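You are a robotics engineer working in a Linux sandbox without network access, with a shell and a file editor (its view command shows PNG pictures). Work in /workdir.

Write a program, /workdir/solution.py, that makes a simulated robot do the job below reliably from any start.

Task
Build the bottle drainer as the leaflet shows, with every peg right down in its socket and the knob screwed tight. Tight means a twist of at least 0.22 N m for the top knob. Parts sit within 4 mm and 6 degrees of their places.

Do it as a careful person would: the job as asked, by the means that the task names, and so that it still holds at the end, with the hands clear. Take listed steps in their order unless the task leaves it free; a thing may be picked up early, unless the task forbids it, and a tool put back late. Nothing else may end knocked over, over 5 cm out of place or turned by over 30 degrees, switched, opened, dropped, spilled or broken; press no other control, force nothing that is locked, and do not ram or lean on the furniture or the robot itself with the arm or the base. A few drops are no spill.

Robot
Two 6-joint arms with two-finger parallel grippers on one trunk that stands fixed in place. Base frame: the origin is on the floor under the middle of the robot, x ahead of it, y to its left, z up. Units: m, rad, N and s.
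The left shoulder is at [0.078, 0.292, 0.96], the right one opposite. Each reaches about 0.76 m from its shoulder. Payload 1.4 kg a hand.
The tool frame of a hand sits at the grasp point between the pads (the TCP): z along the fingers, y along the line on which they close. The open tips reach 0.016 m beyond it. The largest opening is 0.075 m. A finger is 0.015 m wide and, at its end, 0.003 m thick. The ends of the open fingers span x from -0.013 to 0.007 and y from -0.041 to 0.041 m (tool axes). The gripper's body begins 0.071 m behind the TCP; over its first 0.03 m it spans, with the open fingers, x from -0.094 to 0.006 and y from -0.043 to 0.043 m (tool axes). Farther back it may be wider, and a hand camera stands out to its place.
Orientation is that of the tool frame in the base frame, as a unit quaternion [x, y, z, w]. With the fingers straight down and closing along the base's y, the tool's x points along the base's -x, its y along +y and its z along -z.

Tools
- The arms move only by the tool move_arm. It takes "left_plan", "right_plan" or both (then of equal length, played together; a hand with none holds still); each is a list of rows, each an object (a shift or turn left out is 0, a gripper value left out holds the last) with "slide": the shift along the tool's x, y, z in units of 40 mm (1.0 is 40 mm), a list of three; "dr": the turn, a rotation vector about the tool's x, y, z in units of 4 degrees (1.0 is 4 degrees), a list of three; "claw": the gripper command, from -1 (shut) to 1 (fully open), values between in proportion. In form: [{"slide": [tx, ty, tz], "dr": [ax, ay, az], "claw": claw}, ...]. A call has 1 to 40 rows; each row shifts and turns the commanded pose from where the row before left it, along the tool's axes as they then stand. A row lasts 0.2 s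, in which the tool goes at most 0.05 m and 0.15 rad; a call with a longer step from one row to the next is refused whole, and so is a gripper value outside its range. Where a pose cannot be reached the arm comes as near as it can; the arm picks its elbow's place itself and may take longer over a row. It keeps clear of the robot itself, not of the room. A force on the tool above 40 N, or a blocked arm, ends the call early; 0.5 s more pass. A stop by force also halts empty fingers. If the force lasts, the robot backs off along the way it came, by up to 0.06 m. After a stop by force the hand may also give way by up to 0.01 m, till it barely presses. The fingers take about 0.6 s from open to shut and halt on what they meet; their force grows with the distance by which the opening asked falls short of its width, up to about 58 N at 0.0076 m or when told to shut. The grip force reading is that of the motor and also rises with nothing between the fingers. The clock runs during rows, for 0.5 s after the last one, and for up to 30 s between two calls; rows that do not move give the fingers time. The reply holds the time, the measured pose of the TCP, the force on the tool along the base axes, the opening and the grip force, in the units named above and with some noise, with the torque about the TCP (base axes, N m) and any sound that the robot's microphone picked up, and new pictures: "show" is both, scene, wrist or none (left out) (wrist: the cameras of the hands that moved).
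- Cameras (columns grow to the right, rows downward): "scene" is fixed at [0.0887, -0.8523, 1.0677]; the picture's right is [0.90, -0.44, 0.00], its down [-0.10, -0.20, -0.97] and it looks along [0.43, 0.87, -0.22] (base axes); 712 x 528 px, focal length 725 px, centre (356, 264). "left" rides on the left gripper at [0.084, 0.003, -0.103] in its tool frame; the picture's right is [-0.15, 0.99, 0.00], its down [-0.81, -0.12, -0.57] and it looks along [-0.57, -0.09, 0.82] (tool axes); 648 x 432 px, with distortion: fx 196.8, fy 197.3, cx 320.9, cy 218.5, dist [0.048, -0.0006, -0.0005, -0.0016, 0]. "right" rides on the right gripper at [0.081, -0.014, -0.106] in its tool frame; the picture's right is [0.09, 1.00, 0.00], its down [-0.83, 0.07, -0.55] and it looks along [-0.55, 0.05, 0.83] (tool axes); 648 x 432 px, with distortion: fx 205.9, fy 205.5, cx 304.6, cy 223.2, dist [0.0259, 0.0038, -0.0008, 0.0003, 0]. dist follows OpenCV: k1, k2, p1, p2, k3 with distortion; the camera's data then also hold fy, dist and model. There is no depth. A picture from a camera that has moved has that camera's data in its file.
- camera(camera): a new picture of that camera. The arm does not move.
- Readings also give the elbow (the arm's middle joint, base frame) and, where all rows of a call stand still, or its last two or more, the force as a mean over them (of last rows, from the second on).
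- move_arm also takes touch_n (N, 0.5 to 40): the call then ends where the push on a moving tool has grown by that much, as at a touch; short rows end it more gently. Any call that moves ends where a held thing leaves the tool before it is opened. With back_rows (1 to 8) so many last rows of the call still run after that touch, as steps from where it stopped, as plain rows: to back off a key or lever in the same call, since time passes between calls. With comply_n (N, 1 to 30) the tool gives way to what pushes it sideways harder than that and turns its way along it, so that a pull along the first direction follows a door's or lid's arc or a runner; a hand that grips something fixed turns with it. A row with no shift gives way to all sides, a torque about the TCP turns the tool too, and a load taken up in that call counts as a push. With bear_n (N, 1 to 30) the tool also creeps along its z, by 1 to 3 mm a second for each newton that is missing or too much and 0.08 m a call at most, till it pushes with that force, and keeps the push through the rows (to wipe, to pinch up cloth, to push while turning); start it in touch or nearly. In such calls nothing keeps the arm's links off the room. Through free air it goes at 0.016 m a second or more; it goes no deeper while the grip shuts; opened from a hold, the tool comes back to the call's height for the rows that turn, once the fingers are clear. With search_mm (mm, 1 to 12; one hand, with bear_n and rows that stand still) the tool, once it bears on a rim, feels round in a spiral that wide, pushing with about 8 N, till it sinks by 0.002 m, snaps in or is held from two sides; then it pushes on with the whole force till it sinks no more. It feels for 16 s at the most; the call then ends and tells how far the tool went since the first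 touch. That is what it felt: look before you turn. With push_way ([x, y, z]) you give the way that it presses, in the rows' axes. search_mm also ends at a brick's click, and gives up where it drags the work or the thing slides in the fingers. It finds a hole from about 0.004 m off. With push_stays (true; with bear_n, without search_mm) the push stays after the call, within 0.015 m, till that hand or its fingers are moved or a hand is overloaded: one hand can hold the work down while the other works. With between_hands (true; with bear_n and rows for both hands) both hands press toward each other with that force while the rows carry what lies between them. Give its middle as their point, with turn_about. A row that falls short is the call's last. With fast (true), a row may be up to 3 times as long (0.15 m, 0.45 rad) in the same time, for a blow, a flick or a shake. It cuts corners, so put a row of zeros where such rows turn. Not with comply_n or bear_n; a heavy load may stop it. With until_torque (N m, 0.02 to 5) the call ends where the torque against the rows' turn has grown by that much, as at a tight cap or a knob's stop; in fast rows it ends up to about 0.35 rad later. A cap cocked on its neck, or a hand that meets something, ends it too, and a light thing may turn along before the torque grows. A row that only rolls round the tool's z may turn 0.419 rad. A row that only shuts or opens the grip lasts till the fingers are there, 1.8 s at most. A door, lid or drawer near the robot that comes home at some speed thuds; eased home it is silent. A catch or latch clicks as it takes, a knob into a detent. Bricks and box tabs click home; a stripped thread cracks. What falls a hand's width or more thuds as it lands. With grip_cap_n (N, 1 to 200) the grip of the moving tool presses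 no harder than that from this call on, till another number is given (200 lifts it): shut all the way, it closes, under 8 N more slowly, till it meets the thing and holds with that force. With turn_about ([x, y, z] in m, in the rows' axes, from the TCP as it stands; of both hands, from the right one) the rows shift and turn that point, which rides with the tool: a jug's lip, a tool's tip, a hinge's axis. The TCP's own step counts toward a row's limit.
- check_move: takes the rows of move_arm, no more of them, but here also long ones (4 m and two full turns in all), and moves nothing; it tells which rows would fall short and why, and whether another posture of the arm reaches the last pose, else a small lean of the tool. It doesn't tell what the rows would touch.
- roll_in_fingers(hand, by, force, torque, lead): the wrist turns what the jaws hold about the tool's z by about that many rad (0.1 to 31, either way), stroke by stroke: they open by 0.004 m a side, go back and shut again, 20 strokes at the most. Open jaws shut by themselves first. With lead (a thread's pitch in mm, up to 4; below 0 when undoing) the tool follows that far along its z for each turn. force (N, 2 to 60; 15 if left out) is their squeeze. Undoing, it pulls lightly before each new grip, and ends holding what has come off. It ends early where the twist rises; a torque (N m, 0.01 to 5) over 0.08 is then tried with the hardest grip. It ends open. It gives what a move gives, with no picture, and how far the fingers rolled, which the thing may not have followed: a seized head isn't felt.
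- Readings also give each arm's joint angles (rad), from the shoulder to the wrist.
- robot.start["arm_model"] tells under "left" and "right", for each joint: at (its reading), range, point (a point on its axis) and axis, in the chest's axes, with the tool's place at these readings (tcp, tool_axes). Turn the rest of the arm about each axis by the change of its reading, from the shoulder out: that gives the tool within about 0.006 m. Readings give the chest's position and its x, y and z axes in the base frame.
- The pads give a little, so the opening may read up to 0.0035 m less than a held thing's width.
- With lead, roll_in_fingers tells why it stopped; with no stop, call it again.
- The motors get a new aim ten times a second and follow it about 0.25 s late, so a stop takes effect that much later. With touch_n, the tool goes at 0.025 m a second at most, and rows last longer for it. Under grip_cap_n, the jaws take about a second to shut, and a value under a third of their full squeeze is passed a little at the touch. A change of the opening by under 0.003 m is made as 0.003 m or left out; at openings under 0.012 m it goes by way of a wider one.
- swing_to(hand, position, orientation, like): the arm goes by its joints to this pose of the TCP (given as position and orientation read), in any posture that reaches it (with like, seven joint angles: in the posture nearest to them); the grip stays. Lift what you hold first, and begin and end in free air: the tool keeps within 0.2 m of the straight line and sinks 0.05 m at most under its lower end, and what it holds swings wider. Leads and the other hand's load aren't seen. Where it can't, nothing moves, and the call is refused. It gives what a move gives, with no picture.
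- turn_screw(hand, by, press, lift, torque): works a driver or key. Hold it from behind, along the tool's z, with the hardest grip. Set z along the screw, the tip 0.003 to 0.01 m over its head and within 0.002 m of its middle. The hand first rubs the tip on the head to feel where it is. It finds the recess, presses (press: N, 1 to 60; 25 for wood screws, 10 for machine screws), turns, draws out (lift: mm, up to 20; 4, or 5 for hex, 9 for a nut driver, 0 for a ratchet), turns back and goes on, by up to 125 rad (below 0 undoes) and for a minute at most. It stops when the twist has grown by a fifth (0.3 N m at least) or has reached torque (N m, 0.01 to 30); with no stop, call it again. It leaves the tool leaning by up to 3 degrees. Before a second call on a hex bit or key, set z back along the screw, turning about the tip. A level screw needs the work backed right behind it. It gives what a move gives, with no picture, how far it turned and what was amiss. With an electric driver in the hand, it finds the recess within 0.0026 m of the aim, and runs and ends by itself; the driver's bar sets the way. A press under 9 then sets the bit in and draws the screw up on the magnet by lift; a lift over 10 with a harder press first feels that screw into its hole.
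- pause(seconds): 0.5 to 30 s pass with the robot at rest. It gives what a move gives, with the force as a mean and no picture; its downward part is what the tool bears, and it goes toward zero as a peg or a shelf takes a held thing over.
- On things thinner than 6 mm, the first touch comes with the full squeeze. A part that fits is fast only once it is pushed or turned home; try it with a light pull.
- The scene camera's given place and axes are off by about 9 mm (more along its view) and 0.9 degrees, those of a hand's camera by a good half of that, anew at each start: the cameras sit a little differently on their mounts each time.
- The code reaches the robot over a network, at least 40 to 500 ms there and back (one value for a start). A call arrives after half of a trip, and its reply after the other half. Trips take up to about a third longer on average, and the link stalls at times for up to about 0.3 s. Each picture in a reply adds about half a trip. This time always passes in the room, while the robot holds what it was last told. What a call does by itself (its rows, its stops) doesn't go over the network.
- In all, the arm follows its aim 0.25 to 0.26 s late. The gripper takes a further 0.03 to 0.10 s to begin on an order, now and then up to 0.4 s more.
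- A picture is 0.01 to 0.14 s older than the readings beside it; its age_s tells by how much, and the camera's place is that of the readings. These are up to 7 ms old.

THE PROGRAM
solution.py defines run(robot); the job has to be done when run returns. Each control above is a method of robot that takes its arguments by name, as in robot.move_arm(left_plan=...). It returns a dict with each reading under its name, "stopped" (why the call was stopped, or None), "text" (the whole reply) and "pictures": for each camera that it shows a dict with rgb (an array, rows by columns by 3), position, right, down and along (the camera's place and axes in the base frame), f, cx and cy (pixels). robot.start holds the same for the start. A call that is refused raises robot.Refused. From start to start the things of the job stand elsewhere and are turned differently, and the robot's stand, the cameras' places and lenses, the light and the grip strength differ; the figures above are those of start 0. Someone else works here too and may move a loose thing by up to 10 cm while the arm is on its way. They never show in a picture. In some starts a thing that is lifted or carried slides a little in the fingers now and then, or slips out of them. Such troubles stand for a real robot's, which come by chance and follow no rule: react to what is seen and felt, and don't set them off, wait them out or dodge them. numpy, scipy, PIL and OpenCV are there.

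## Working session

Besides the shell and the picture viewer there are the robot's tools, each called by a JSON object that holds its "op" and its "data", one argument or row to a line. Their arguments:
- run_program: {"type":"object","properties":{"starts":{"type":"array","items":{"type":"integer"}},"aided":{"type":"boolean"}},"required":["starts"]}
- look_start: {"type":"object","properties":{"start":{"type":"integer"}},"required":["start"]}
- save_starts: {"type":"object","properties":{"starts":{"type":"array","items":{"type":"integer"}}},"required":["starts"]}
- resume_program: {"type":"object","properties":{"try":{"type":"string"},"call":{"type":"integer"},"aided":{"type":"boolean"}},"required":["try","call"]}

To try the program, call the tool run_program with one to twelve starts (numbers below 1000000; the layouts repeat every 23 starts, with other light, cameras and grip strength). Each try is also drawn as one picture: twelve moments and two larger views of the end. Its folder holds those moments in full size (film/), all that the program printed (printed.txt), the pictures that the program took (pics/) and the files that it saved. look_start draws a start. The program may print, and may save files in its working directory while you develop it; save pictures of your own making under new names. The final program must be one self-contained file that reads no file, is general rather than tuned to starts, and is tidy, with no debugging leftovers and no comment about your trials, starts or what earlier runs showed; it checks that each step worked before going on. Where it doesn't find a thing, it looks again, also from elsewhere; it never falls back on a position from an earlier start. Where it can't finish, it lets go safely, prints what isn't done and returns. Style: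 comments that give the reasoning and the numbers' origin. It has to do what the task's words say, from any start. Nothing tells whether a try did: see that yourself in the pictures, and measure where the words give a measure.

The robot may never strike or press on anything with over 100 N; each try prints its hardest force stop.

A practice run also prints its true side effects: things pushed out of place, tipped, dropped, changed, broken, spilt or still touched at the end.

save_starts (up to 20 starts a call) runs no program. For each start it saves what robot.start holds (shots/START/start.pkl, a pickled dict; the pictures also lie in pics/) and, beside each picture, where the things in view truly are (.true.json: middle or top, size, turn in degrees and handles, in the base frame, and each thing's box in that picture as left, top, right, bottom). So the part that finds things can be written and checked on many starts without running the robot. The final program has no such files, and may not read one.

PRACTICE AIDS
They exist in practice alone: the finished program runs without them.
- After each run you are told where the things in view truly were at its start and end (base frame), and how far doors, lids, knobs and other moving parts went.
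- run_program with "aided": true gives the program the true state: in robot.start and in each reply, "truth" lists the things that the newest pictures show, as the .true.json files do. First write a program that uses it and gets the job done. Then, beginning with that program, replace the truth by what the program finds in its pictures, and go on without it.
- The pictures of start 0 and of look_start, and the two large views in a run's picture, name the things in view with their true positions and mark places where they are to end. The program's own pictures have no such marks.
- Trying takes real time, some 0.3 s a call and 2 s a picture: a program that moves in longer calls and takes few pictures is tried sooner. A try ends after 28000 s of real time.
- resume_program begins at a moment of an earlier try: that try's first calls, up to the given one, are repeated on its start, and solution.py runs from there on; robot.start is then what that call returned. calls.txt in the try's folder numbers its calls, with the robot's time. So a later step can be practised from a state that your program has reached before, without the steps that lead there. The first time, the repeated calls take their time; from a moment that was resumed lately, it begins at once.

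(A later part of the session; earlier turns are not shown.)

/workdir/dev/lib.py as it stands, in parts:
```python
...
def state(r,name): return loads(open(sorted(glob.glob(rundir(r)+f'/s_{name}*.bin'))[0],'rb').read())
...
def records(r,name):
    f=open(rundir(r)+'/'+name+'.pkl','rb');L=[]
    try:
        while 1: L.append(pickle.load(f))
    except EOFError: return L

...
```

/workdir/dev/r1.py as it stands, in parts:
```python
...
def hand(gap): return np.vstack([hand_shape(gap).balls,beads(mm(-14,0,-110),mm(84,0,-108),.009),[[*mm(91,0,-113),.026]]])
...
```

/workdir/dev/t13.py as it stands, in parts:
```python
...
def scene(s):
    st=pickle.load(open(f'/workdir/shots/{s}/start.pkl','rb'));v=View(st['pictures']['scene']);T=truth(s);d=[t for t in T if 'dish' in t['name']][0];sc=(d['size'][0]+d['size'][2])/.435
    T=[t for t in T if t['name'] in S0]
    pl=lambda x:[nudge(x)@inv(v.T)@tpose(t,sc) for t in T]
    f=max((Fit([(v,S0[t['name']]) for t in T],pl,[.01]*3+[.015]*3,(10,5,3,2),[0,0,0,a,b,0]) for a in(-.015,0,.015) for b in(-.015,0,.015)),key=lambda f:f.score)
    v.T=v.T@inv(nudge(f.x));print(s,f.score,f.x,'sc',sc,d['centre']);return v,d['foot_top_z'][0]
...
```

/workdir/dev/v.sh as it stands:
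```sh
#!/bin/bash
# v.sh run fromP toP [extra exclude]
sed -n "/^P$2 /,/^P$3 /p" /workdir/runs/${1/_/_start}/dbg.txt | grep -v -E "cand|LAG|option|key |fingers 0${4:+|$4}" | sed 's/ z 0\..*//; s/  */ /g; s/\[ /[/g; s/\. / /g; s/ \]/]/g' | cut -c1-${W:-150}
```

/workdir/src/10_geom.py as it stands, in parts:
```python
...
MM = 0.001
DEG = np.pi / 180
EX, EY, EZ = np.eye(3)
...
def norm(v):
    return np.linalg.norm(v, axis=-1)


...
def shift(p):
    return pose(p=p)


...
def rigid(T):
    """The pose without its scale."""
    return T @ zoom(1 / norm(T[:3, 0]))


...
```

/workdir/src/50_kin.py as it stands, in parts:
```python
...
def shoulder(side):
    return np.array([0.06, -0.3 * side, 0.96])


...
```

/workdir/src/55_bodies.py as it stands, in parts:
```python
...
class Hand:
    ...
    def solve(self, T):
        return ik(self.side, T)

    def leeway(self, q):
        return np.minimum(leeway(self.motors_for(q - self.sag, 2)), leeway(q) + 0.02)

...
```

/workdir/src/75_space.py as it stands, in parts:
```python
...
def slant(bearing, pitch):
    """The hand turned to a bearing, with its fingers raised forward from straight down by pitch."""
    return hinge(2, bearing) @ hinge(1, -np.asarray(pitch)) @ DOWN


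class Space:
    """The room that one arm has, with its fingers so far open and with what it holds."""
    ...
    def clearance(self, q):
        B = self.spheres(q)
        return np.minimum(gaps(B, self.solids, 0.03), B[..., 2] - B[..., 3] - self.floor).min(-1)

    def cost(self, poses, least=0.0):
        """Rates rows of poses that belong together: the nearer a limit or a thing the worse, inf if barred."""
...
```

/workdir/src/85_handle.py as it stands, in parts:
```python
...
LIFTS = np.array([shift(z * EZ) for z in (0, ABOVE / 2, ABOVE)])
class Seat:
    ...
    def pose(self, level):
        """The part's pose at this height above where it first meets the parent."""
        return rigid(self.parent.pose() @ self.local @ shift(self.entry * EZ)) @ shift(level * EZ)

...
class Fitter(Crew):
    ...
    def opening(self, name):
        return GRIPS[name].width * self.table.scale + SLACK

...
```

```bash
cd /workdir && for r in 1:68:73 7:73:78 8:79:84 16:73:78 6:182:186; do IFS=: read s a b <<< "$r"; echo "== $s"; W=170 dev/v.sh 024_$s $a $b "truth|second" | grep -E "^P|proud|TROUB"; done
```

```text
== 1
P68 c256 t560 right look_at<inspect<<lambda> [0.6 0 0.2] dis 0.68/811 gre 0.71/549 red 0.44/92 spa 0.70/35 rac 0.82/242 peg 0.83/56 peg 0.92/44 peg 0.84/71 peg 0.89/56 pe
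 proud 1.9 0.84 72 0.7
 proud 1.8 0.84 57 0.7
 proud -0.0 0.0 0 4.0
 proud 2.4 0.9 55 0.7
 proud 2.3 0.8 72 0.6
 proud 3.9 0.92 44 1.8
P69 c258 t566 right look_at<settle<fill [0.1 -0.3 0.2] dis 0.77/274 red 0.51/122 spa 0.73/51 peg 0.94/60 peg 0.93/85
 proud 1.8 0.95 85 0.6
P70 c260 t571 right look_at<settle<fill [0.2 0.2 0.2] dis 0.69/690 gre 0.69/430 red 0.40/85 spa 0.66/25 rac 0.82/218 rac 0.79/40 peg 0.78/46 peg 0.89/27 peg 0.83/51 peg 0
 proud 6.4 0.9 28 2.8
P71 c262 t574 right look_at<settle<fill [-0.1 0.2 -0.1] dis 0.68/764 gre 0.71/516 red 0.46/50 spa 0.50/16 rac 0.71/128 peg 0.85/61 peg 0.77/41 peg 0.84/52 peg 0.87/40 peg
 proud 1.6 0.78 42 1.9
P72 c264 t580 right look_at<settle<fill [0.1 -0.2 -0] dis 0.71/705 gre 0.71/501 red 0.52/202 spa 0.71/46 kno 0.46/17 rac 0.80/243 rac 0.83/237 peg 0.83/44 peg 0.81/38 peg
 proud 1.9 0.78 38 2.1
TROUBLE get every peg of the green hub right down the peg is not in its seat P 72 c 264 g of the {hub.name} right down', lambda: self.fill(self.sockets[hub], 6))]
P73 c266 t587 right confirm<grasp<take [0.3 0.2 0] dis 0.75/258 gre 0.73/150 red 0.59/66 kno 0.75/18 rac 0.85/253 peg 0.83/60 peg 0.94/12
== 7
P73 c277 t552 right look_at<inspect<<lambda> [0.2 -0 0.4] dis 0.72/811 gre 0.73/555 spa 0.83/80 rac 0.76/223 peg 0.79/57 peg 0.88/55 peg 0.77/70 peg 0.89/43 peg 0.88/73
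 proud 1.9 0.88 73 0.7
 proud 2.6 0.8 58 0.8
 proud 0.0 0.0 0 4.0
 proud 2.6 0.89 55 0.8
 proud 1.9 0.77 71 0.6
 proud 3.5 0.88 45 1.8
P74 c280 t566 left look_at<settle<fill [0.2 1.3 0.2] dis 0.77/663 gre 0.80/435 kno 0.59/32 peg 0.71/39 peg 0.83/76 peg 0.81/83 peg 0.89/19 peg 0.73/3 peg 0.90/86
 proud 1.8 0.81 83 0.7
P75 c283 t580 right look_at<settle<fill [-0.2 -0.7 -0] dis 0.70/669 gre 0.71/431 spa 0.87/98 rac 0.80/193 peg 0.80/47 peg 0.89/46 peg 0.72/51 peg 0.92/27 peg 0.88/54
 proud 2.8 0.92 27 2.8
P76 c285 t583 right look_at<settle<fill [-0.3 0.3 0] dis 0.72/745 gre 0.72/524 spa 0.82/65 rac 0.75/146 peg 0.83/64 peg 0.90/41 peg 0.82/48 peg 0.87/45 peg 0.85/41 peg 0.
 proud 1.6 0.85 41 1.9
P77 c287 t588 right look_at<settle<fill [0.2 -0 0] dis 0.70/703 gre 0.70/492 red 0.65/113 spa 0.92/23 kno 0.67/25 rac 0.81/225 rac 0.73/165 peg 0.83/44 peg 0.87/57 peg 0.
 proud 1.8 0.76 37 2.0
TROUBLE get every peg of the green hub right down the peg is not in its seat P 77 c 287 g of the {hub.name} right down', lambda: self.fill(self.sockets[hub], 6))]
P78 c289 t594 right confirm<grasp<take [0.3 -0.2 0] dis 0.90/96 red 0.64/253 kno 0.69/14 rac 0.89/271 peg 0.54/18
== 8
P79 c301 t636 right look_at<inspect<<lambda> [0.1 0 0.3] dis 0.75/868 gre 0.77/610 red 0.48/87 kno 0.69/42 rac 0.79/297 peg 0.79/63 peg 0.86/79 peg 0.84/64 peg 0.93/46 pe
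 proud 1.7 0.86 80 0.7
 proud 1.6 0.8 63 0.7
 proud 0.0 0.0 0 4.0
 proud 2.2 0.85 65 0.7
 proud 2.0 0.84 79 0.7
 proud 1.3 0.94 47 1.8
P80 c303 t644 right look_at<settle<fill [-0.4 1 -0.2] dis 0.82/353 gre 0.84/191 red 0.60/170 kno 0.70/40 rac 0.83/260 peg 0.95/29 peg 0.90/53 peg 0.82/88
 proud 2.6 0.88 91 0.5
P81 c305 t650 right look_at<settle<fill [0.1 -0.2 0.2] dis 0.73/727 gre 0.74/484 red 0.51/72 kno 0.70/32 rac 0.79/265 peg 0.80/52 peg 0.89/58 peg 0.87/53 peg 0.93/27 peg 
 proud -0.8 0.93 28 2.8
P82 c307 t654 right look_at<settle<fill [-0.3 0.7 0.1] dis 0.75/813 gre 0.76/570 red 0.46/54 kno 0.72/20 rac 0.76/184 peg 0.86/67 peg 0.89/58 peg 0.89/51 peg 0.79/44 peg 
 proud 3.9 0.81 45 2.0
P83 c309 t660 right look_at<settle<fill [0.2 -0.3 0.4] dis 0.76/788 gre 0.75/577 red 0.61/149 spa 0.69/43 rac 0.85/266 rac 0.87/158 peg 0.85/51 peg 0.91/51 peg 0.91/68 pe
 proud -0.2 0.7 44 2.0
TROUBLE get every peg of the green hub right down the peg is not in its seat P 83 c 309 g of the {hub.name} right down', lambda: self.fill(self.sockets[hub], 6))]
P84 c311 t667 right confirm<grasp<take [0 -0.2 -0.2] dis 0.82/248 gre 0.80/145 red 0.60/29 spa 0.85/59 rac 0.87/225 peg 0.88/59 peg 0.87/29
== 16
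P73 c276 t562 right look_at<inspect<<lambda> [0.6 0.2 0.5] dis 0.65/771 gre 0.67/524 red 0.48/156 spa 0.73/55 rac 0.74/83 peg 0.88/57 peg 0.71/23 peg 0.77/63 peg 0.75/45 
 proud 1.9 0.89 66 0.8
 proud 2.1 0.88 57 0.6
 proud 7.1 0.7 25 1.1
 proud 1.8 0.64 45 0.8
 proud 2.3 0.77 63 0.7
 proud 1.3 0.77 45 1.9
P74 c278 t567 right look_at<settle<fill [-0.4 0.2 -0] dis 0.84/372 red 0.62/328 spa 0.71/63 peg 0.87/24 peg 0.81/90 peg 0.87/26 peg 0.90/76
 proud 2.1 0.92 87 0.8
P75 c280 t571 right look_at<settle<fill [0.2 0.2 0.5] dis 0.67/685 gre 0.66/429 red 0.45/152 spa 0.71/45 rac 0.78/279 peg 0.88/48 peg 0.59/20 peg 0.75/48 peg 0.81/26 peg 
 proud 0.4 0.83 26 2.7
P76 c282 t574 right look_at<settle<fill [-0.6 0 -0.2] dis 0.66/765 gre 0.64/528 red 0.41/114 spa 0.77/12 rac 0.72/286 peg 0.70/60 peg 0.71/50 peg 0.84/51 peg 0.71/45 peg 
 proud 2.1 0.71 46 1.6
P77 c284 t579 right look_at<settle<fill [0.4 0.1 0.3] dis 0.65/661 gre 0.67/406 red 0.49/196 spa 0.79/75 rac 0.75/59 peg 0.87/44 peg 0.71/48 peg 0.89/24 peg 0.71/45 peg 0
 proud 2.0 0.89 25 2.8
TROUBLE get every peg of the green hub right down the peg is not in its seat P 77 c 284 g of the {hub.name} right down', lambda: self.fill(self.sockets[hub], 6))]
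P78 c286 t585 right confirm<grasp<take [0.2 0 0.1] dis 0.57/365 gre 0.50/246 red 0.43/156 spa 0.68/57 kno 0.65/36 rac 0.68/86 rac 0.79/228 peg 0.55/5 peg 0.58/51 peg 0.60
== 6
P182 c716 t1625 left look_at<inspect<<lambda> [-0 0.1 -0.1] dis 0.69/913 gre 0.64/316 red 0.71/500 spa 0.91/9 kno 0.58/38 rac 0.87/101 peg 0.82/43 peg 0.81/51 peg 0.86/56
 proud 2.3 0.72 27 2.3
 proud 2.1 0.87 57 1.0
 proud 2.7 0.82 52 0.7
 proud 1.9 0.93 32 0.9
 proud 2.6 0.76 51 0.8
 proud 2.3 0.79 63 0.7
P183 c718 t1630 left look_at<settle<fill [0.2 -0.4 -0] dis 0.69/826 gre 0.64/309 red 0.71/399 spa 0.80/13 kno 0.57/27 rac 0.85/28 rac 0.86/107 peg 0.80/37 peg 0.84/43 peg
 proud 5.7 0.89 27 2.7
P184 c720 t1634 left look_at<settle<fill [-0 -0 -0.] dis 0.67/898 gre 0.65/325 red 0.66/468 spa 0.73/13 kno 0.60/30 rac 0.87/149 rac 0.94/50 peg 0.81/42 peg 0.76/57 peg 0
 proud 1.9 0.67 41 1.6
P185 c722 t1640 left look_at<settle<fill [0 0.1 0.1] dis 0.67/893 gre 0.64/333 red 0.66/446 spa 0.75/14 kno 0.55/28 rac 0.77/50 peg 0.83/39 peg 0.84/41 peg 0.83/39 peg 0.
 proud 4.8 0.69 33 2.3
TROUBLE get every peg of the red hub right down the peg is not in its seat P 185 c 722 g of the {hub.name} right down', lambda: self.fill(self.sockets[hub], 6))]
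P186 c724 t1646 left look_at<seek<fetch [0.1 -0.2 -0.3] dis 0.76/252 gre 0.69/134 rac 0.81/153 peg 0.91/4 peg 0.85/50
```

```bash
cd /workdir/dev && cat m.py z.py && python m.py 024_7 73-77
```

```text
# m.py run n n n ... [c] : montage of overlays (c: centre crop)
import sys,cv2,numpy as np,glob
run=glob.glob('/workdir/runs/'+sys.argv[1].replace('_','_start'))[0]
a=sys.argv[2:];crop='c' in a;ns=[]
for x in a:
    if '-' in x: ns+=range(int(x.split('-')[0]),int(x.split('-')[1])+1)
    elif x!='c': ns.append(int(x))
ims=[cv2.imread(f'{run}/o{n:03d}.jpg') for n in ns];ims=[i for i in ims if i is not None]
if crop: ims=[np.vstack([i[:32,:480],i[180:648,246:726]]) for i in ims];n=min(4,len(ims))
elif len(ims)>2: ims=[cv2.resize(i,(648,432),interpolation=cv2.INTER_AREA) for i in ims];n=3 if len(ims)!=4 else 2
else: n=len(ims)
while len(ims)%n: ims.append(ims[0]*0)
cv2.imwrite('/workdir/dev/a.jpg',np.vstack([np.hstack(ims[i:i+n]) for i in range(0,len(ims),n)]))
# z.py run x y half n n n : zoom of overlays (coordinates in the 648x432 montage tile)
import sys,cv2,numpy as np,glob
run=glob.glob('/workdir/runs/'+sys.argv[1].replace('_','_start'))[0]
x,y,h=[int(float(a)*1.5) for a in sys.argv[2:5]];ns=[]
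for a in sys.argv[5:]: ns+=range(int(a.split('-')[0]),int(a.split('-')[-1])+1)
ims=[cv2.resize(cv2.imread(f'{run}/o{n:03d}.jpg')[max(0,y-h):y+h,x-h:x+h],None,fx=170/h,fy=170/h,interpolation=cv2.INTER_CUBIC) for n in ns]
n=min(4,len(ims))
while len(ims)%n: ims.append(ims[0]*0)
cv2.imwrite('/workdir/dev/a.jpg',np.vstack([np.hstack(ims[i:i+n]) for i in range(0,len(ims),n)]))
```

View /workdir/dev/a.jpg

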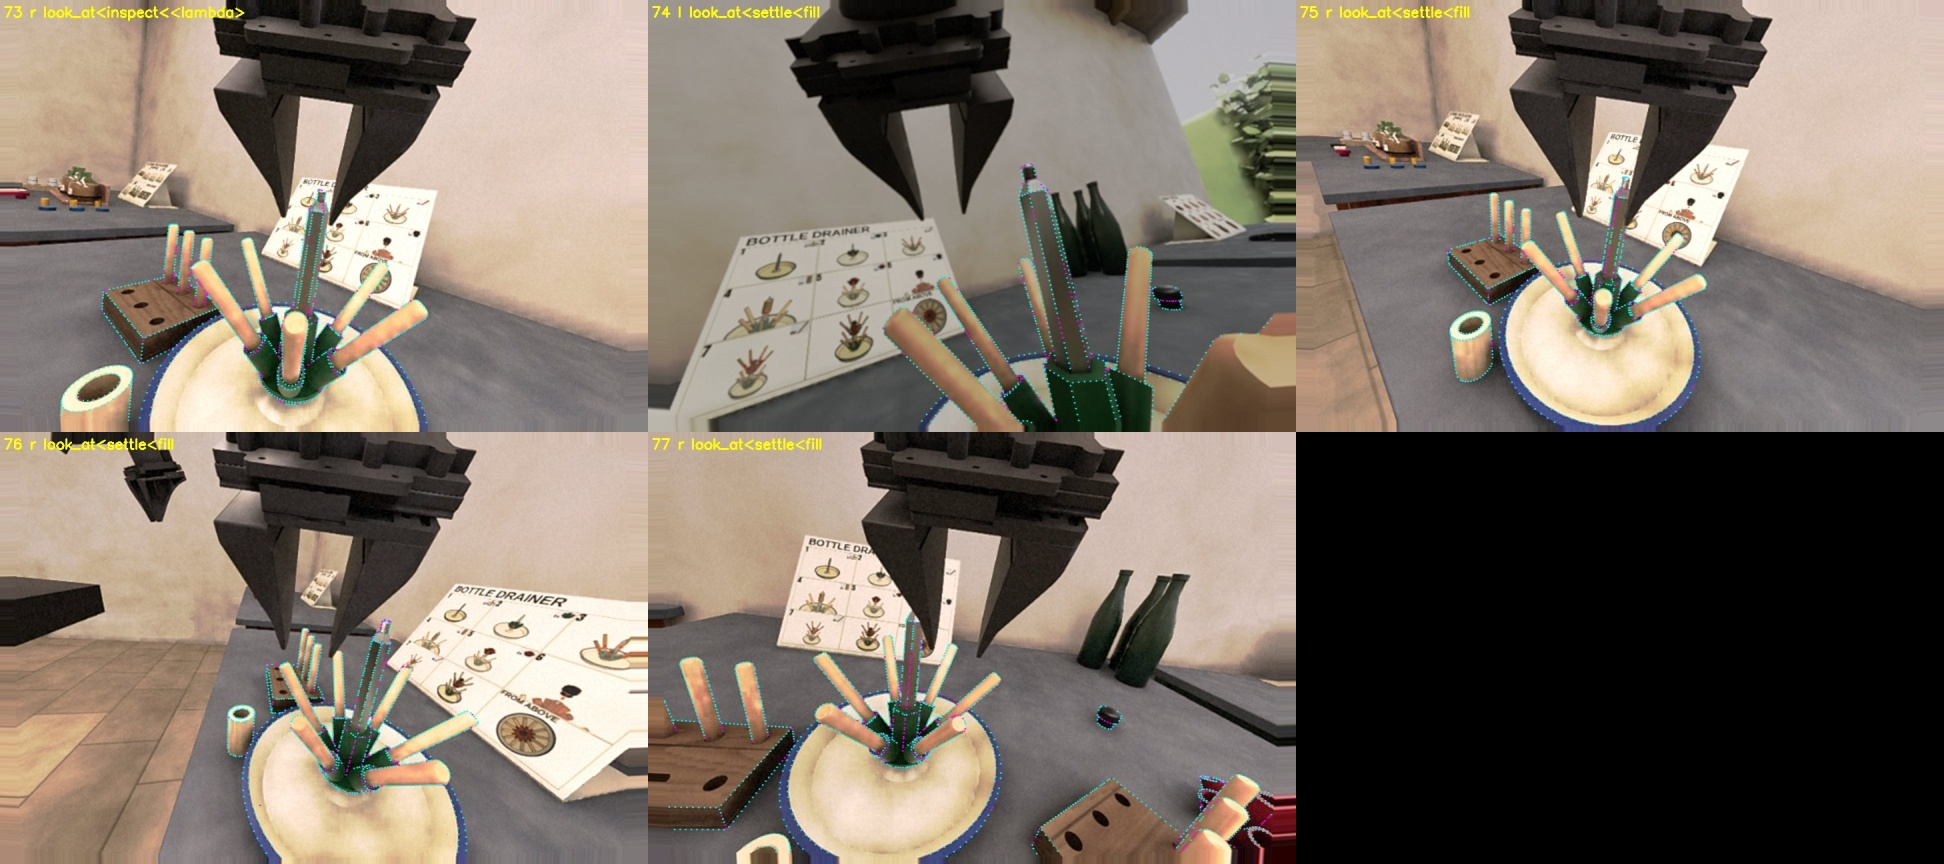

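```bash
cd /workdir/dev && cat > t18.py <<'E'
from lib import *
for r in ['024_0','024_21','024_6','024_10','024_16']:
    C=records(r,'calls')
    rows={}
    for n,x in C:
        T=x.get('truth') or []
        d=[t for t in T if t['name']=='drip dish']
        if not d: continue
        d=d[0]; sc=(d['size'][0]+d['size'][2])/.435; zt=d['foot_top_z'][0]
        sc=d['size'][2]/.203
        for t in T:
            if t['name']=='drainer peg':
                c=np.array(t['centre']); rad=norm(c[:2]-d['centre'][:2])/sc; z=(c[2]-zt)/sc
                if .04<rad<.075 and z>.07:
                    h=z-.030-(.11 if z>.16 else 0)
                    s=(rad-.04145)*np.sin(35*DEG)+(h-.0334)*np.cos(35*DEG); l=(rad-.04145)*np.cos(35*DEG)-(h-.0334)*np.sin(35*DEG)
                    rows.setdefault((z>.16,round((s-.0575)*1e3,1),round(l*1e3,1)),[]).append(1)
    print(r,round(sc,3),sorted([(k,len(v)) for k,v in rows.items() if len(v)>25]))
print([t for t in T if t['name']=='drainer peg'][0])
E
OMP_NUM_THREADS=1 python t18.py | sed 's/np.float64//g; s/np.//g'
```

```text
024_0 1.025 [((False_, (-28.2), (-0.7)), 32), ((False_, (-28.0), (-0.5)), 74), ((False_, (-28.0), (-0.4)), 40), ((False_, (-27.9), (-0.4)), 280), ((False_, (-27.9), (-0.3)), 111), ((False_, (-27.8), (-0.3)), 105), ((False_, (-27.8), (-0.2)), 169), ((False_, (-27.8), (-0.1)), 113), ((False_, (-27.7), (-0.1)), 36), ((False_, (-27.7), (-0.0)), 670), ((False_, (-27.6), (0.1)), 188), ((False_, (-27.6), (0.2)), 247), ((False_, (-27.5), (0.2)), 179), ((False_, (-27.5), (0.3)), 31), ((False_, (-27.4), (0.3)), 307), ((False_, (-27.4), (0.4)), 91), ((False_, (-27.3), (0.5)), 88), ((False_, (-27.3), (0.6)), 144), ((False_, (-27.2), (0.7)), 226), ((False_, (-27.1), (0.8)), 333), ((False_, (-27.1), (0.9)), 80), ((True_, (-27.7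), (-0.6)), 43), ((True_, (-27.7), (1.2)), 72), ((True_, (-27.5), (-0.2)), 47), ((True_, (-27.4), (-0.1)), 70), ((True_, (-27.4), (1.6)), 60), ((True_, (-27.3), (0.0)), 40), ((True_, (-27.2), (0.2)), 111), ((True_, (-27.1), (2.0)), 44), ((True_, (-27.0), (0.5)), 60), ((True_, (-26.9), (0.5)), 60)]
024_21 0.946 [((False_, (-28.5), (-1.0)), 230), ((False_, (-28.4), (-1.0)), 37), ((False_, (-28.4), (-0.9)), 75), ((False_, (-28.3), (-0.8)), 52), ((False_, (-28.2), (-0.6)), 155), ((False_, (-28.0), (-0.4)), 318), ((False_, (-28.0), (-0.3)), 203), ((False_, (-27.9), (-0.3)), 389), ((False_, (-27.9), (-0.2)), 359), ((False_, (-27.8), (-0.1)), 294), ((False_, (-27.8), (-0.0)), 34), ((False_, (-27.7), (0.1)), 744), ((False_, (-27.5), (0.4)), 215), ((False_, (-27.4), (0.5)), 150), ((False_, (-27.3), (0.6)), 228), ((False_, (-27.3), (0.7)), 280), ((True_, (-28.4), (1.0)), 50), ((True_, (-28.3), (1.2)), 102), ((True_, (-28.2), (1.2)), 49), ((True_, (-28.2), (1.3)), 50), ((True_, (-28.0), (-0.3)), 115), ((True_, (-28.0), (-0.2)), 39), ((True_, (-28.0), (1.6)), 52), ((True_, (-27.9), (1.7)), 48), ((True_, (-27.8), (1.9)), 89), ((True_, (-27.7), (0.1)), 46), ((True_, (-27.7), (2.0)), 46)]
024_6 1.0 [((False_, (-28.0), (-0.8)), 28), ((False_, (-27.9), (-0.6)), 242), ((False_, (-27.9), (-0.5)), 173), ((False_, (-27.8), (-0.4)), 326), ((False_, (-27.7), (-0.4)), 115), ((False_, (-27.7), (-0.3)), 251), ((False_, (-27.6), (-0.2)), 326), ((False_, (-27.6), (-0.1)), 144), ((False_, (-27.5), (-0.1)), 195), ((False_, (-27.5), (0.0)), 403), ((False_, (-27.4), (0.0)), 293), ((False_, (-27.4), (0.1)), 185), ((False_, (-27.3), (0.2)), 180), ((False_, (-27.3), (0.3)), 95), ((False_, (-27.2), (0.3)), 290), ((False_, (-27.2), (0.4)), 223), ((False_, (-27.1), (0.5)), 213), ((False_, (-27.1), (0.6)), 224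), ((False_, (-27.0), (0.6)), 69), ((False_, (-27.0), (0.7)), 60), ((False_, (-26.9), (0.8)), 73), ((False_, (-26.8), (0.9)), 103), ((True_, (-27.9), (-0.6)), 86), ((True_, (-27.8), (-0.5)), 54), ((True_, (-27.8), (1.2)), 81), ((True_, (-27.6), (-0.2)), 54), ((True_, (-27.6), (-0.1)), 38), ((True_, (-27.6), (1.6)), 57), ((True_, (-27.5), (-0.1)), 29), ((True_, (-27.5), (0.0)), 71), ((True_, (-27.5), (1.7)), 110), ((True_, (-27.4), (0.1)), 81), ((True_, (-27.4), (0.2)), 74), ((True_, (-27.4), (1.8)), 205), ((True_, (-27.4), (1.9)), 70), ((True_, (-27.3), (-1.5)), 34), ((True_, (-27.3), (0.3)), 77), ((True_, (-27.3), (2.0)), 55), ((True_, (-27.2), (0.4)), 26), ((True_, (-27.1), (0.5)), 32), ((True_, (-27.1), (2.3)), 36), ((True_, (-26.9), (0.8)), 62)]
024_10 1.059 [((False_, (-28.3), (-0.9)), 47), ((False_, (-28.2), (-0.7)), 36), ((False_, (-28.0), (-0.5)), 70), ((False_, (-27.9), (-0.3)), 74), ((False_, (-27.9), (-0.2)), 47), ((False_, (-27.8), (-0.2)), 50), ((False_, (-27.8), (-0.1)), 197), ((False_, (-27.7), (0.0)), 56), ((False_, (-27.6), (0.1)), 109), ((False_, (-27.6), (0.2)), 92), ((False_, (-27.5), (0.2)), 42), ((False_, (-27.5), (0.3)), 82), ((False_, (-27.4), (0.4)), 51), ((False_, (-27.4), (0.5)), 69), ((False_, (-27.3), (0.6)), 33)]
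024_16 0.985 [((False_, (-28.9), (-0.8)), 76), ((False_, (-28.7), (-0.6)), 29), ((False_, (-28.7), (-0.5)), 187), ((False_, (-28.6), (-0.4)), 102), ((False_, (-28.6), (-0.3)), 45), ((False_, (-28.5), (-0.2)), 170), ((False_, (-28.5), (1.6)), 47), ((False_, (-28.4), (-0.1)), 492), ((False_, (-28.4), (-0.0)), 615), ((False_, (-28.3), (-0.0)), 64), ((False_, (-28.3), (0.1)), 138), ((False_, (-28.2), (0.1)), 185), ((False_, (-28.2), (0.2)), 76), ((False_, (-28.1), (0.3)), 213), ((False_, (-28.1), (0.4)), 42), ((False_, (-28.0), (-1.3)), 67), ((False_, (-28.0), (0.5)), 286), ((False_, (-27.9), (-1.1)), 29), ((False_, (-27.9), (0.6)), 749), ((False_, (-27.9), (0.7)), 364), ((False_, (-27.8), (0.7)), 39), ((False_, (-27.8), (0.8)), 136), ((False_, (-27.6), (1.0)), 292), ((False_, (-27.5), (1.1)), 180), ((False_, (-27.4), (1.3)), 29), ((True_, (-28.7), (1.9)), 80), ((True_, (-28.5), (2.2)), 26), ((True_, (-27.8), (1.5)), 79), ((True_, (-27.7), (1.6)), 55)]
{'name': 'drainer peg', 'centre': [0.511, -0.077, 0.916], 'size': [0.013, 0.013, 0.113], 'yaw': -76.0, 'tilt': 37, 'foot_top_z': [0.867, 0.966]}
```

```bash
cd /workdir && grep -n -E "done|TROUBLE" runs/024_start7/dbg.txt | tail -14 | cut -c1-130; W=130 dev/v.sh 024_7 112 131 "truth|second|likeli" | cut -c1-130
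```

```text
968:TROUBLE get every peg of the green hub right down the peg has missed its socket P 95 c 444 
1021:done get every peg of the green hub right down 921.9
1079:done fit the spacer 988.1
1118:done fit the red hub 1029.9
1168:TROUBLE fit the knob the knob has not caught the thread P 122 c 557 )]
1198:TROUBLE fit the knob the knob couldn't be fitted as it sat in the fingers P 125 c 569 le "solution.py", line 2082, in <lambda
1236:TROUBLE fit the knob the knob has not caught the thread P 130 c 587 )]
1245:TROUBLE fit the knob the way is beyond the right arm's reach P 130 c 587 ve)
1273:TROUBLE fit the knob the knob couldn't be fitted as it sat in the fingers P 133 c 598 le "solution.py", line 2082, in <lambda
1313:TROUBLE fit the knob the knob has not caught the thread P 138 c 617 )]
1322:TROUBLE fit the knob the way is beyond the right arm's reach P 138 c 617 ve)
1350:TROUBLE fit the knob the knob couldn't be fitted as it sat in the fingers P 141 c 628 le "solution.py", line 2082, in <lambda
1357:done put down what is held 1212.2
1359:done clear the hands away 1217.0
P112 c513 t1009 right watch<enter<fill [-1.4 -1.3 -0] dis 0.78/197 red 0.71/298 spa 0.95/6 peg 0.92/47 peg 0.00/0 peg 0.93/52
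 in hand [42.4 -0.1 30] [-0.819 0.004 -0.574] x [0.1 -0.1 -0 3.9 0.8 -2.4] gap 0.0286
 at 30 [-1.3 -0.3 29.3]
P113 c515 t1012 right watch<enter<fill [0.9 1 0.5] dis 0.77/266 red 0.70/298 spa 0.60/34 peg 0.91/50 peg 0.96/17 peg 0.89/62 peg 0
 in hand [42.5 -0 30] [-0.819 0.003 -0.573] x [0.1 -0 -0 2.9 1.2 -2] gap 0.0286
 at 10 [-0.9 1.7 10.4]
 near [-0.6 0.4 6.3]
 near [0.8 0.4 3.2]
 near [-1.1 -0.6 1]
 in [0.8 -0 -4.3] [-0 0.1 -0.1] [2.6 1.7 -1.2]
 in [-1.1 -1 -4.7] [0 0.1 0.1] [0.5 0.9 -2.6]
 in [0.9 0.6 -6.3] [-0.1 -0 -0] [0.6 1.3 -1.9]
 in [-0.9 -2.2 -11.6] [-0.1 0.3 0.2] [2.2 1.8 -1.2]
 in [0.9 -0.3 -30] [0 0 -0.1] [0.5 -0.4 -0.6]
 lowered [-0.6 -1.7 -65.4] 65.1 [-1.6 -1.1 -0.4]
P114 c526 t1026 right release<fill<<lambda> [0.1 -0.8 0.5] dis 0.70/773 gre 0.65/374 red 0.71/299 spa 0.81/48 rac 0.89/30 peg 0.88
 proud 0.1 0.71 300 0.4
done fit the red hub 1029.9
 costs [np.float64(4.8)] ('right', 55)
 better place [0 0 0 0.03 0.03 0.13 0.04 0.13 0.16 0.04 0.04 0.04 0.04 0.07]
 swing plan red hub 0 [-0.06 0 0] right 0.6 1 55
P115 c529 t1032 right confirm<grasp<shove [-0 1.2 -0.3] dis 0.71/517 red 0.72/361 spa 0.45/8 peg 0.93/4 peg 0.94/52 peg 0.82/12 pe
P116 c531 t1035 right confirm<close_in<grasp [-0.2 0.3 -0.4] dis 0.70/828 gre 0.66/440 red 0.71/289 spa 0.82/48 rac 0.90/30 peg 0.
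 at grasp [2 -1.2 0.8]
 shut 0.0286 0.0289
 walk 4 2.9 9.6 [2.9 1.7 1.6] [11.5 1.8 0.3] 0.08 0.0
 walk 3 2.3 10.0 [2.4 -0.5 1] [12.3 0 -0.6] 0.07 0.0
 walk 2 1.7 10.4 [1.7 0.5 1.3] [11.3 0.6 0.3] 0.02 0.0
 walk 1 1.3 10.6 [1.3 -0.4 1.6] [14.6 3.9 0.2] -0.01 0.0
P117 c539 t1047 right let_go<shove<fetch [-0.1 -0.5 0.3] dis 0.69/828 gre 0.66/441 red 0.69/288 spa 0.87/47 kno 0.59/50 rac 0.85/1
 turned 0 [0.548 -0.033]
 costs [np.float64(1.6)] ('right', 50)
 better place [0 0 0 0 0 0 0 0.]
P118 c542 t1056 right confirm<grasp<take [0.2 0.2 0.1] kno 0.68/70
P119 c544 t1059 right confirm<close_in<grasp [0.3 0.3 0] kno 0.74/60
 at grasp [-1.1 -0.8 -0.1]
 shut 0.0361 0.0345
P120 c547 t1063 right watch<take<fetch [0.1 0 0] kno 0.64/46
 in hand [19.4 0.1 16.1] [-0.748 -0.002 -0.664] x [-0.4 0.1 0.1 -7.6 -21.9 -4] gap 0.0361
P121 c549 t1068 right watch<enter<fill [-0.3 -0.1 0.3] dis 0.72/552 gre 0.90/91 red 0.68/418 kno 0.62/52 peg 0.95/11 peg 0.86/6 pe
 in hand [14.9 0.5 19.6] [-0.589 -0.012 -0.808] x [-4.9 0.5 3.6 -5.9 -236.2 10.6] gap 0.0361
 at 30 [-5.6 -0.6 25.9]
P122 c551 t1071 right watch<enter<fill [-0.2 -3.3 -4.7] dis 0.67/794 gre 0.68/289 red 0.64/419 spa 0.87/21 kno 0.58/52 rac 0.30/6 
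 in hand [15.2 0.5 19.2] [-0.595 -0.012 -0.803] x [-4.6 0.5 3.2 -2.1 -228.5 15.3] gap 0.0361
 at 10 [-1.8 3.6 13.7]
 near [-0.3 2.1 9.8]
 near [0.6 1.3 3.5]
 near [-0.8 -1 4.7]
 on stud [-1.6 1.5 1.6] [-0.6 0.5 5.3]
 swung [-2.3 -1.5 3.6] [-0.02 0.05 0.01] 0.0361
 pulled 5.3 [-3.2 -2.4 -1.9]
TROUBLE fit the knob the knob has not caught the thread P 122 c 557 )]
 ~~~~~~~~~^^^^^^^^^^^^^^^^^^^^^^^^
 File "solution.py", line 2182, in fill
 finish(arm, thing, seat, self.enter(arm, thing, seat))
 ~~~~~~^^^^^^^^^^^^^^^^^^^^^^^^^^^^^^^^^^^^^^^^^^^^^^^^
 File "solution.py", line 1973, in start_knob
 raise Trouble('the knob has not caught the thread')
<run_path>.Trouble: the knob has not caught the thread

P123 c560 t1093 right watch<enter<set_down [-0.2 -0.1 -0.1] kno 0.59/53 rac 0.68/69
 in hand [15.3 0.5 18.8] [-0.597 -0.012 -0.802] x [-4.5 0.5 2.8 -4.3 -226.5 13.4] gap 0.0359
 at 30 [-2.2 -0 32.3]
P124 c562 t1096 right watch<enter<set_down [-0.1 -0.1 0] kno 0.60/53 rac 0.65/65
 in hand [15.5 0.5 18.4] [-0.6 -0.014 -0.8] x [-4.3 0.5 2.5 -10.4 -222.1 9.8] gap 0.0359
 at 10 [-0.3 -0.1 11.4]
 near [-1.8 0.8 6.9]
 near [-1 -0.2 5]
 near [-0.2 -0.3 3.4]
 lowered [1.5 -2.7 2.9] 0.0 [-0.1 -0.3 0.2]
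P125 c568 t1103 right release<set_down<fill [-0.7 0.6 1.8] kno 0.68/71 rac 0.61/54
TROUBLE fit the knob the knob couldn't be fitted as it sat in the fingers P 125 c 569 le "solution.py", line 2082, in <lambda>
 return [(f'fit the {thing.name}', lambda: self.fill([self.stack[thing]], 1))]
 ~~~~~~~~~^^^^^^^^^^^^^^^^^^^^^^^^
 File "solution.py", line 2180, in fill
 raise Trouble(f"the {thing.name} couldn't be fitted as it sat in the fingers")
<run_path>.Trouble: the knob couldn't be fitted as it sat in the fingers

 costs [np.float64(1.6)] ('right', 50)
P126 c571 t1108 right confirm<grasp<take [0.7 0.2 0.3] kno 0.69/70 rac 0.69/61
P127 c573 t1111 right confirm<close_in<grasp [-0.3 0.4 0] kno 0.65/60 rac 0.82/53
 at grasp [-0.2 -0.5 0.3]
 shut 0.0361 0.0345
P128 c576 t1115 right watch<take<fetch [0.4 0.3 -0] kno 0.68/44 rac 0.67/66
 in hand [19.3 0.1 14.9] [-0.763 0.004 -0.647] x [-0 0.1 -0.1 2.9 -6.2 -3.1] gap 0.0361
P129 c578 t1121 right watch<enter<fill [0.2 -0.9 0.1] dis 0.76/480 red 0.71/360 kno 0.65/45 rac 0.77/71 peg 0.97/32 peg 0.95/46
 in hand [19 0.1 15] [-0.75 0.004 -0.662] x [-0.3 0.1 0 2.5 -26.1 -2.7] gap 0.0361
 at 30 [-2.6 1.6 25.5]
P130 c580 t1124 right watch<enter<fill [-0.4 0.8 0.3] dis 0.76/604 gre 0.89/181 red 0.70/357 spa 0.90/20 kno 0.55/51 rac 0.71/55 p
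 in hand [15.5 0.4 17.9] [-0.605 -0.011 -0.796] x [-3.9 0.4 2.9 -11.4 -224.2 4.1] gap 0.0361
 at 10 [-5.2 1.6 5.1]
 near [-2.4 -1.7 4.8]
 near [-0.8 -0.1 2.7]
 near [-3.8 4.3 16.2]
 near [-0.3 -0.2 1.8]
 on stud [-0.8 0.3 1.7] [-2.3 -0.8 3.5]
 swung [-3.3 -2.9 3.2] [-0.01 0.06 0.06] 0.0359
 pulled 6.1 [-1.9 -2.3 -1]
TROUBLE fit the knob the knob has not caught the thread P 130 c 587 )]
 ~~~~~~~~~^^^^^^^^^^^^^^^^^^^^^^^^
 File "solution.py", line 2182, in fill
 finish(arm, thing, seat, self.enter(arm, thing, seat))
 ~~~~~~^^^^^^^^^^^^^^^^^^^^^^^^^^^^^^^^^^^^^^^^^^^^^^^^
 File "solution.py", line 1973, in start_knob
 raise Trouble('the knob has not caught the thread')
<run_path>.Trouble: the knob has not caught the thread

TROUBLE fit the knob the way is beyond the right arm's reach P 130 c 587 ve)
 ~~~~~~~~~~~^^^^^^^^^^^^^^^^^^^^^^^^^^^^^^^^^^^^^^^^^^^^^^^^^^^^^^^^^^^^^^^^^^^^^^^
 for k in np.arange(1, n + 1) / n]), **how)
 ^^^^^^^^^^^^^^^^^^^^^^^^^^^^^^^^^^^^^^^^^^
 File "solution.py", line 1369, in follow
 raise Trouble(f"the way is beyond the {self.name} arm's reach")
<run_path>.Trouble: the way is beyond the right arm's reach

P131 c589 t1146 right watch<enter<set_down [-0.2 -0.5 -0.1] kno 0.56/53 rac 0.69/68
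```

```bash
cd /workdir/dev && python z.py 024_7 312 215 50 120-123 128-131
```

```text
(no output)
```

View /workdir/dev/a.jpg

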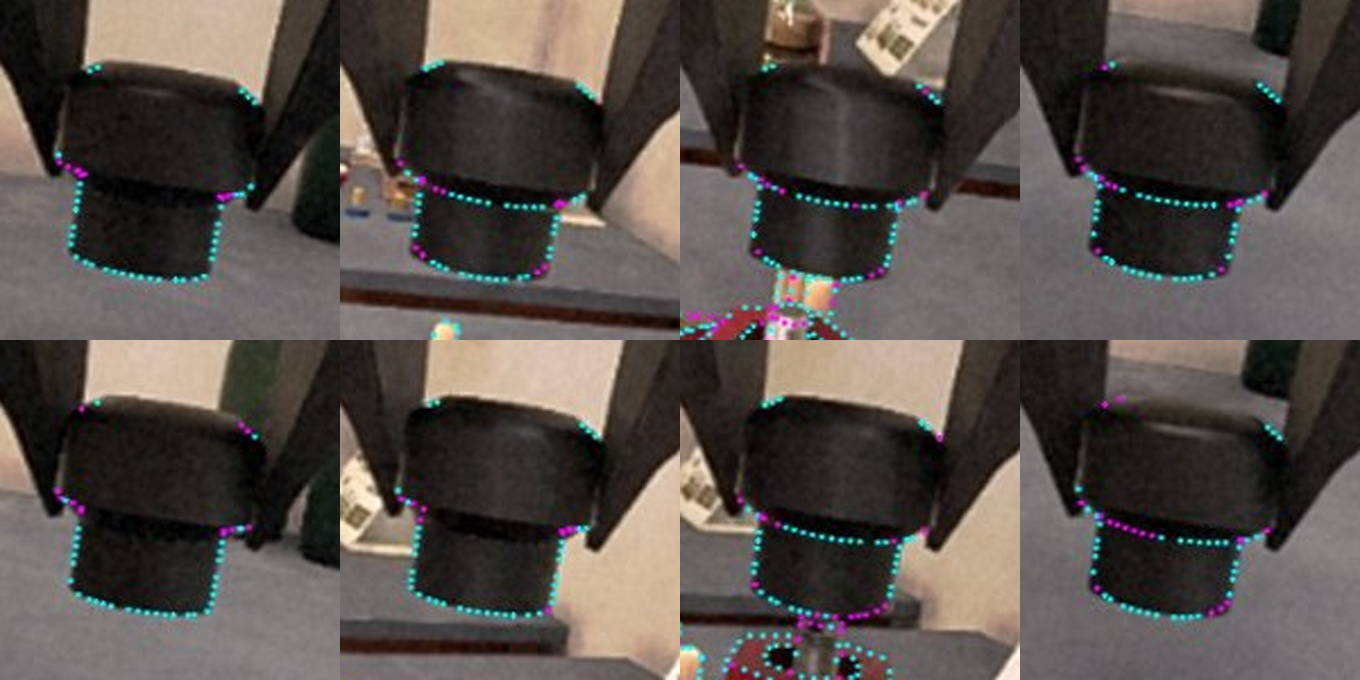

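```bash
cd /workdir && cat src/50_kin.py | sed -n 1,145p; ls runs/024_start10/s_* | tail -3; cat dev/ed.py
```

```text
# ---------------------------------------------------------------- arm kinematics
# Lengths and joint ranges are those of robot.start["arm_model"]. side is -1 for the left arm and
# +1 for the right one, which mirrors it. The functions take one posture or a whole array of them.

LOW = np.array([-2.583, -1.536, 0.42, -1.536, 0.035, -2.059])   # a straighter elbow can lock
HIGH = np.array([3.019, 2.059, 3.054, 1.536, 3.107, 2.059])
UPPER_ARM, FOREARM, WRIST, CRANK = 0.264, 0.2522, 0.074, 0.2402
TOOL = np.array([0.044, 0, 0.1663])
LEVER = np.array([0.6, 0.6, 0.5, 0.25, 0.2, 0.15])      # about how far each joint is from the hand
STIFFNESS = np.array([80, 80, 80, 10, 10, 10])          # N m/rad: the torque read per rad of lag


def shoulder(side):
    return np.array([0.06, -0.3 * side, 0.96])


def hinge(axis, angle, at=(0, 0, 0)):
    T = np.empty(np.shape(angle) + (4, 4))
    T[...] = shift(at)
    i, k = (axis + 1) % 3, (axis + 2) % 3
    T[..., i, i] = T[..., k, k] = np.cos(angle)
    T[..., k, i] = np.sin(angle)
    T[..., i, k] = -T[..., k, i]
    return T


def frames(side, q):
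    """The poses of the six links and of the tool."""
    q = np.moveaxis(np.asarray(q), -1, 0)
    steps = (hinge(2, side * q[0], shoulder(side)), hinge(1, q[1], 0.02 * EX),
             hinge(1, q[2] - CRANK, UPPER_ARM * EZ), hinge(1, q[3] + CRANK, FOREARM * EZ),
             hinge(0, side * (q[4] - np.pi / 2), WRIST * EZ), hinge(2, side * q[5]), shift(TOOL))
    return list(itertools.accumulate(steps, np.matmul))


def fk(side, q):
    return frames(side, q)[6]


def ik(side, T):
    """Joint angles for a tool pose; NaN where it is out of reach."""
    R = T[..., :3, :3]
    W = T[..., :3, 3] - R @ TOOL - shoulder(side)
    bearing = np.arctan2(W[..., 1], W[..., 0])
    M = hinge(2, -bearing)[..., :3, :3] @ R
    pitch = np.arctan2(M[..., 0, 2], M[..., 2, 2]) % (2 * np.pi)
    r = norm(W[..., :2]) - 0.02 - WRIST * np.sin(pitch)
    z = W[..., 2] - WRIST * np.cos(pitch)
    with np.errstate(invalid='ignore'):
        bend = np.arccos((r * r + z * z - UPPER_ARM ** 2 - FOREARM ** 2) / (2 * UPPER_ARM * FOREARM))
    lean = np.arctan2(r, z) - np.arctan2(FOREARM * np.sin(bend), UPPER_ARM + FOREARM * np.cos(bend))
    return np.stack([side * bearing, lean, bend + CRANK, pitch - lean - bend - CRANK,
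                     np.pi / 2 - side * np.arcsin(np.clip(M[..., 1, 2], -1, 1)),
                     side * np.arctan2(M[..., 1, 0], M[..., 1, 1])], axis=-1)


def leeway(q):
    """How far the posture is from the nearest joint limit; negative beyond it or out of reach."""
    return np.nan_to_num(np.minimum(q - LOW, HIGH - q).min(-1), nan=-1.0)


def stretch(q):
    """1 for a straight elbow, falling to 0 as it bends."""
    return np.exp(-((q[..., 2] - CRANK) / 0.4) ** 2)


def screws(side, F, about=np.zeros(3)):
    """The twist (shift at a point, then turn) of each joint, as columns."""
    axes = np.stack([sign * T[..., :3, k] for T, k, sign in zip(F, (2, 1, 1, 1, 0, 2), (side, 1, 1, 1, side, side))], -1)
    places = np.stack([T[..., :3, 3] - about for T in F[:6]], -1)
    return np.concatenate([np.cross(places, axes, axis=-2), axes], -2)


def jacobian(side, F):
    return screws(side, F, F[6][..., :3, 3])


def damped_inverse(J):
    return np.swapaxes(J, -1, -2) @ inv(J @ np.swapaxes(J, -1, -2) + 1e-4 * np.eye(6))


def weight_torques(side, F):
    """The torque of the arm's own weight about each joint, from rough masses of a light arm."""
    masses = ((1.4, (0, 0, 0.13)), (1.0, (0, 0, 0.125)), (0.46, (-0.04, 0, 0.06)),
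              (0.4, (0, 0, 0.01)), (0.7, (0, 0, 0.07)))
    S, torques = screws(side, F), np.zeros(6)
    for link, (mass, centre) in enumerate(masses, 1):
        weight = -9.81 * mass * EZ
        torques[:link + 1] += np.r_[weight, np.cross(apply(F[link], centre), weight)] @ S[:, :link + 1]
    return torques


# ---------------------------------------------------------------- clearances

def link_shape(a, b, r):
    s = Shape()
    s.beads(a, b, r)
    s.rod(r, -r, norm(b - a) + r, pose(swing(EZ, b - a), a), sides=8)
    return s


LINKS = {1: link_shape(mm(0, 0, 170), mm(0, 0, 264), 0.048),        # upper arm
         2: link_shape(mm(-50, 0, 30), mm(0, 0, 252), 0.042),       # forearm
         3: link_shape(mm(-45, 0, 30), mm(-55, 0, 74), 0.038)}      # wrist motor


def body_shape():
    """The shelf that carries both arms, and the mast behind it."""
    s = Shape()
    s.box((-0.11, -0.46, 0.80), (0.165, 0.46, 0.885))
    s.box((-0.12, -0.05, 0.80), (0.0, 0.05, 1.8))
    for side in (-1, 1):
        s.rod(0.06, -0.1, 0.05, shift(shoulder(side)))
    return s


BODY = body_shape().placed(np.eye(4))


def carry(T, balls):
    """Balls moved by one pose or by each of an array of poses."""
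    X = balls[:, :3] @ np.swapaxes(T[..., :3, :3], -1, -2) + T[..., None, :3, 3]
    return np.concatenate([X, np.broadcast_to(balls[:, 3:], X.shape[:-1] + (1,))], axis=-1)


def distances(A, B):
    """Gaps between each ball of A (any leading shape) and each of B."""
    a, b = A[..., :3], B[:, :3]
    squared = (a * a).sum(-1)[..., None] + (b * b).sum(-1) - 2 * a @ b.T
    return np.sqrt(np.maximum(squared, 0)) - A[..., 3:] - B[:, 3]


def gaps(balls, solids, enough):
    """For each ball its gap to the nearest solid, up to enough."""
    planes, bounds = solids
    flat = balls.reshape(-1, 4)
    out = np.full(len(flat), enough)
    for first in range(0, len(flat), 4000):
        part = flat[first:first + 4000]
        i, k = np.nonzero(distances(part, bounds) < enough)
        beyond = (planes[k, :, :3] @ part[i, :3, None])[..., 0] + planes[k, :, 3]
        np.minimum.at(out, first + i, beyond.max(1, initial=-1) - part[i, 3])
    return out.reshape(balls.shape[:-1])


runs/024_start10/s_268_c268.bin
runs/024_start10/s_291_c291.bin
runs/024_start10/s_362_c362.bin
import glob
def edit(n,*pairs):
    p=glob.glob(f'/workdir/src/{n}*.py')[0] if n[0].isdigit() else '/workdir/dev/'+n;s=open(p).read()
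    for a,b in zip(pairs[::2],pairs[1::2]):
        if isinstance(a,tuple):
            i=s.index(a[0]);j=s.index(a[1],i+1) if a[1] else len(s);s=s[:i]+b+s[j:]
        else:
            assert s.count(a)==1,(s.count(a),a);s=s.replace(a,b)
    open(p,'w').write(s)
```

```bash
cd /workdir/dev && cat > t19.py <<'E'
from lib import *
c=state('024_10','362');k=c.scene.knob;arm=c.arms[1];print(k.pose()[:3,3],c.table.scale,c.scene.belief.x[arm.hand.at if 0 else arm.hand.offsets])
sp=Space(c.scene,arm,c.opening('knob'),[k],alone=True)
b=np.arctan2(*(k.pose()[:2,3]-shoulder(1)[:2])[::-1])
for short in(9,12,15):
  for up in (0,4):
    out=[]
    for p in (45,50,52,55,58,60):
        T=rigid(shift(k.pose()[:3,3]))@shift((.024*c.table.scale+up*MM)*EZ)@slant(b,p*DEG);T[:3,3]-=short*MM*T[:3,2]
        q=arm.hand.solve(T)
        out.append('%d:(%.2f %.2f %4.1f %.1f)'%(p,q[2],arm.hand.leeway(q),sp.clearance(np.nan_to_num(q))*1e3,sp.cost((LIFTS@T)[None])[0]))
    print(short,up,*out)
E
OMP_NUM_THREADS=1 python t19.py
```

```text
[ 0.766 -0.329  0.72 ] 1.0593299070587225 [ 0.029  0.    -0.002 -0.037 -0.009  0.025]
9 0 45:(nan -1.00 30.0 inf) 50:(nan -1.00 30.0 inf) 52:(nan -1.00 30.0 inf) 55:(0.57 0.00  4.9 inf) 58:(0.73 0.16 -3.2 inf) 60:(0.81 0.24 -8.9 inf)
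9 4 45:(nan -1.00 30.0 inf) 50:(nan -1.00 30.0 inf) 52:(nan -1.00 30.0 inf) 55:(0.58 0.01  8.9 inf) 58:(0.73 0.16  0.8 7.8) 60:(0.81 0.24 -4.9 inf)
12 0 45:(nan -1.00 30.0 inf) 50:(nan -1.00 30.0 inf) 52:(0.32 -0.08 14.6 inf) 55:(0.63 0.06  6.6 4.9) 58:(0.77 0.20 -1.6 inf) 60:(0.84 0.27 -7.4 inf)
12 4 45:(nan -1.00 30.0 inf) 50:(nan -1.00 30.0 inf) 52:(0.34 -0.06 18.6 inf) 55:(0.63 0.06 10.6 4.2) 58:(0.78 0.21  2.4 4.3) 60:(0.85 0.28 -3.4 inf)
15 0 45:(nan -1.00 30.0 inf) 50:(nan -1.00 30.0 inf) 52:(0.45 -0.12 16.4 inf) 55:(0.68 0.10  8.4 3.3) 58:(0.81 0.24 -0.1 inf) 60:(0.88 0.31 -5.9 inf)
15 4 45:(nan -1.00 30.0 inf) 50:(nan -1.00 30.0 inf) 52:(0.46 -0.11 20.4 inf) 55:(0.68 0.11 12.4 2.9) 58:(0.81 0.24  3.9 2.7) 60:(0.88 0.31 -1.9 inf)
```

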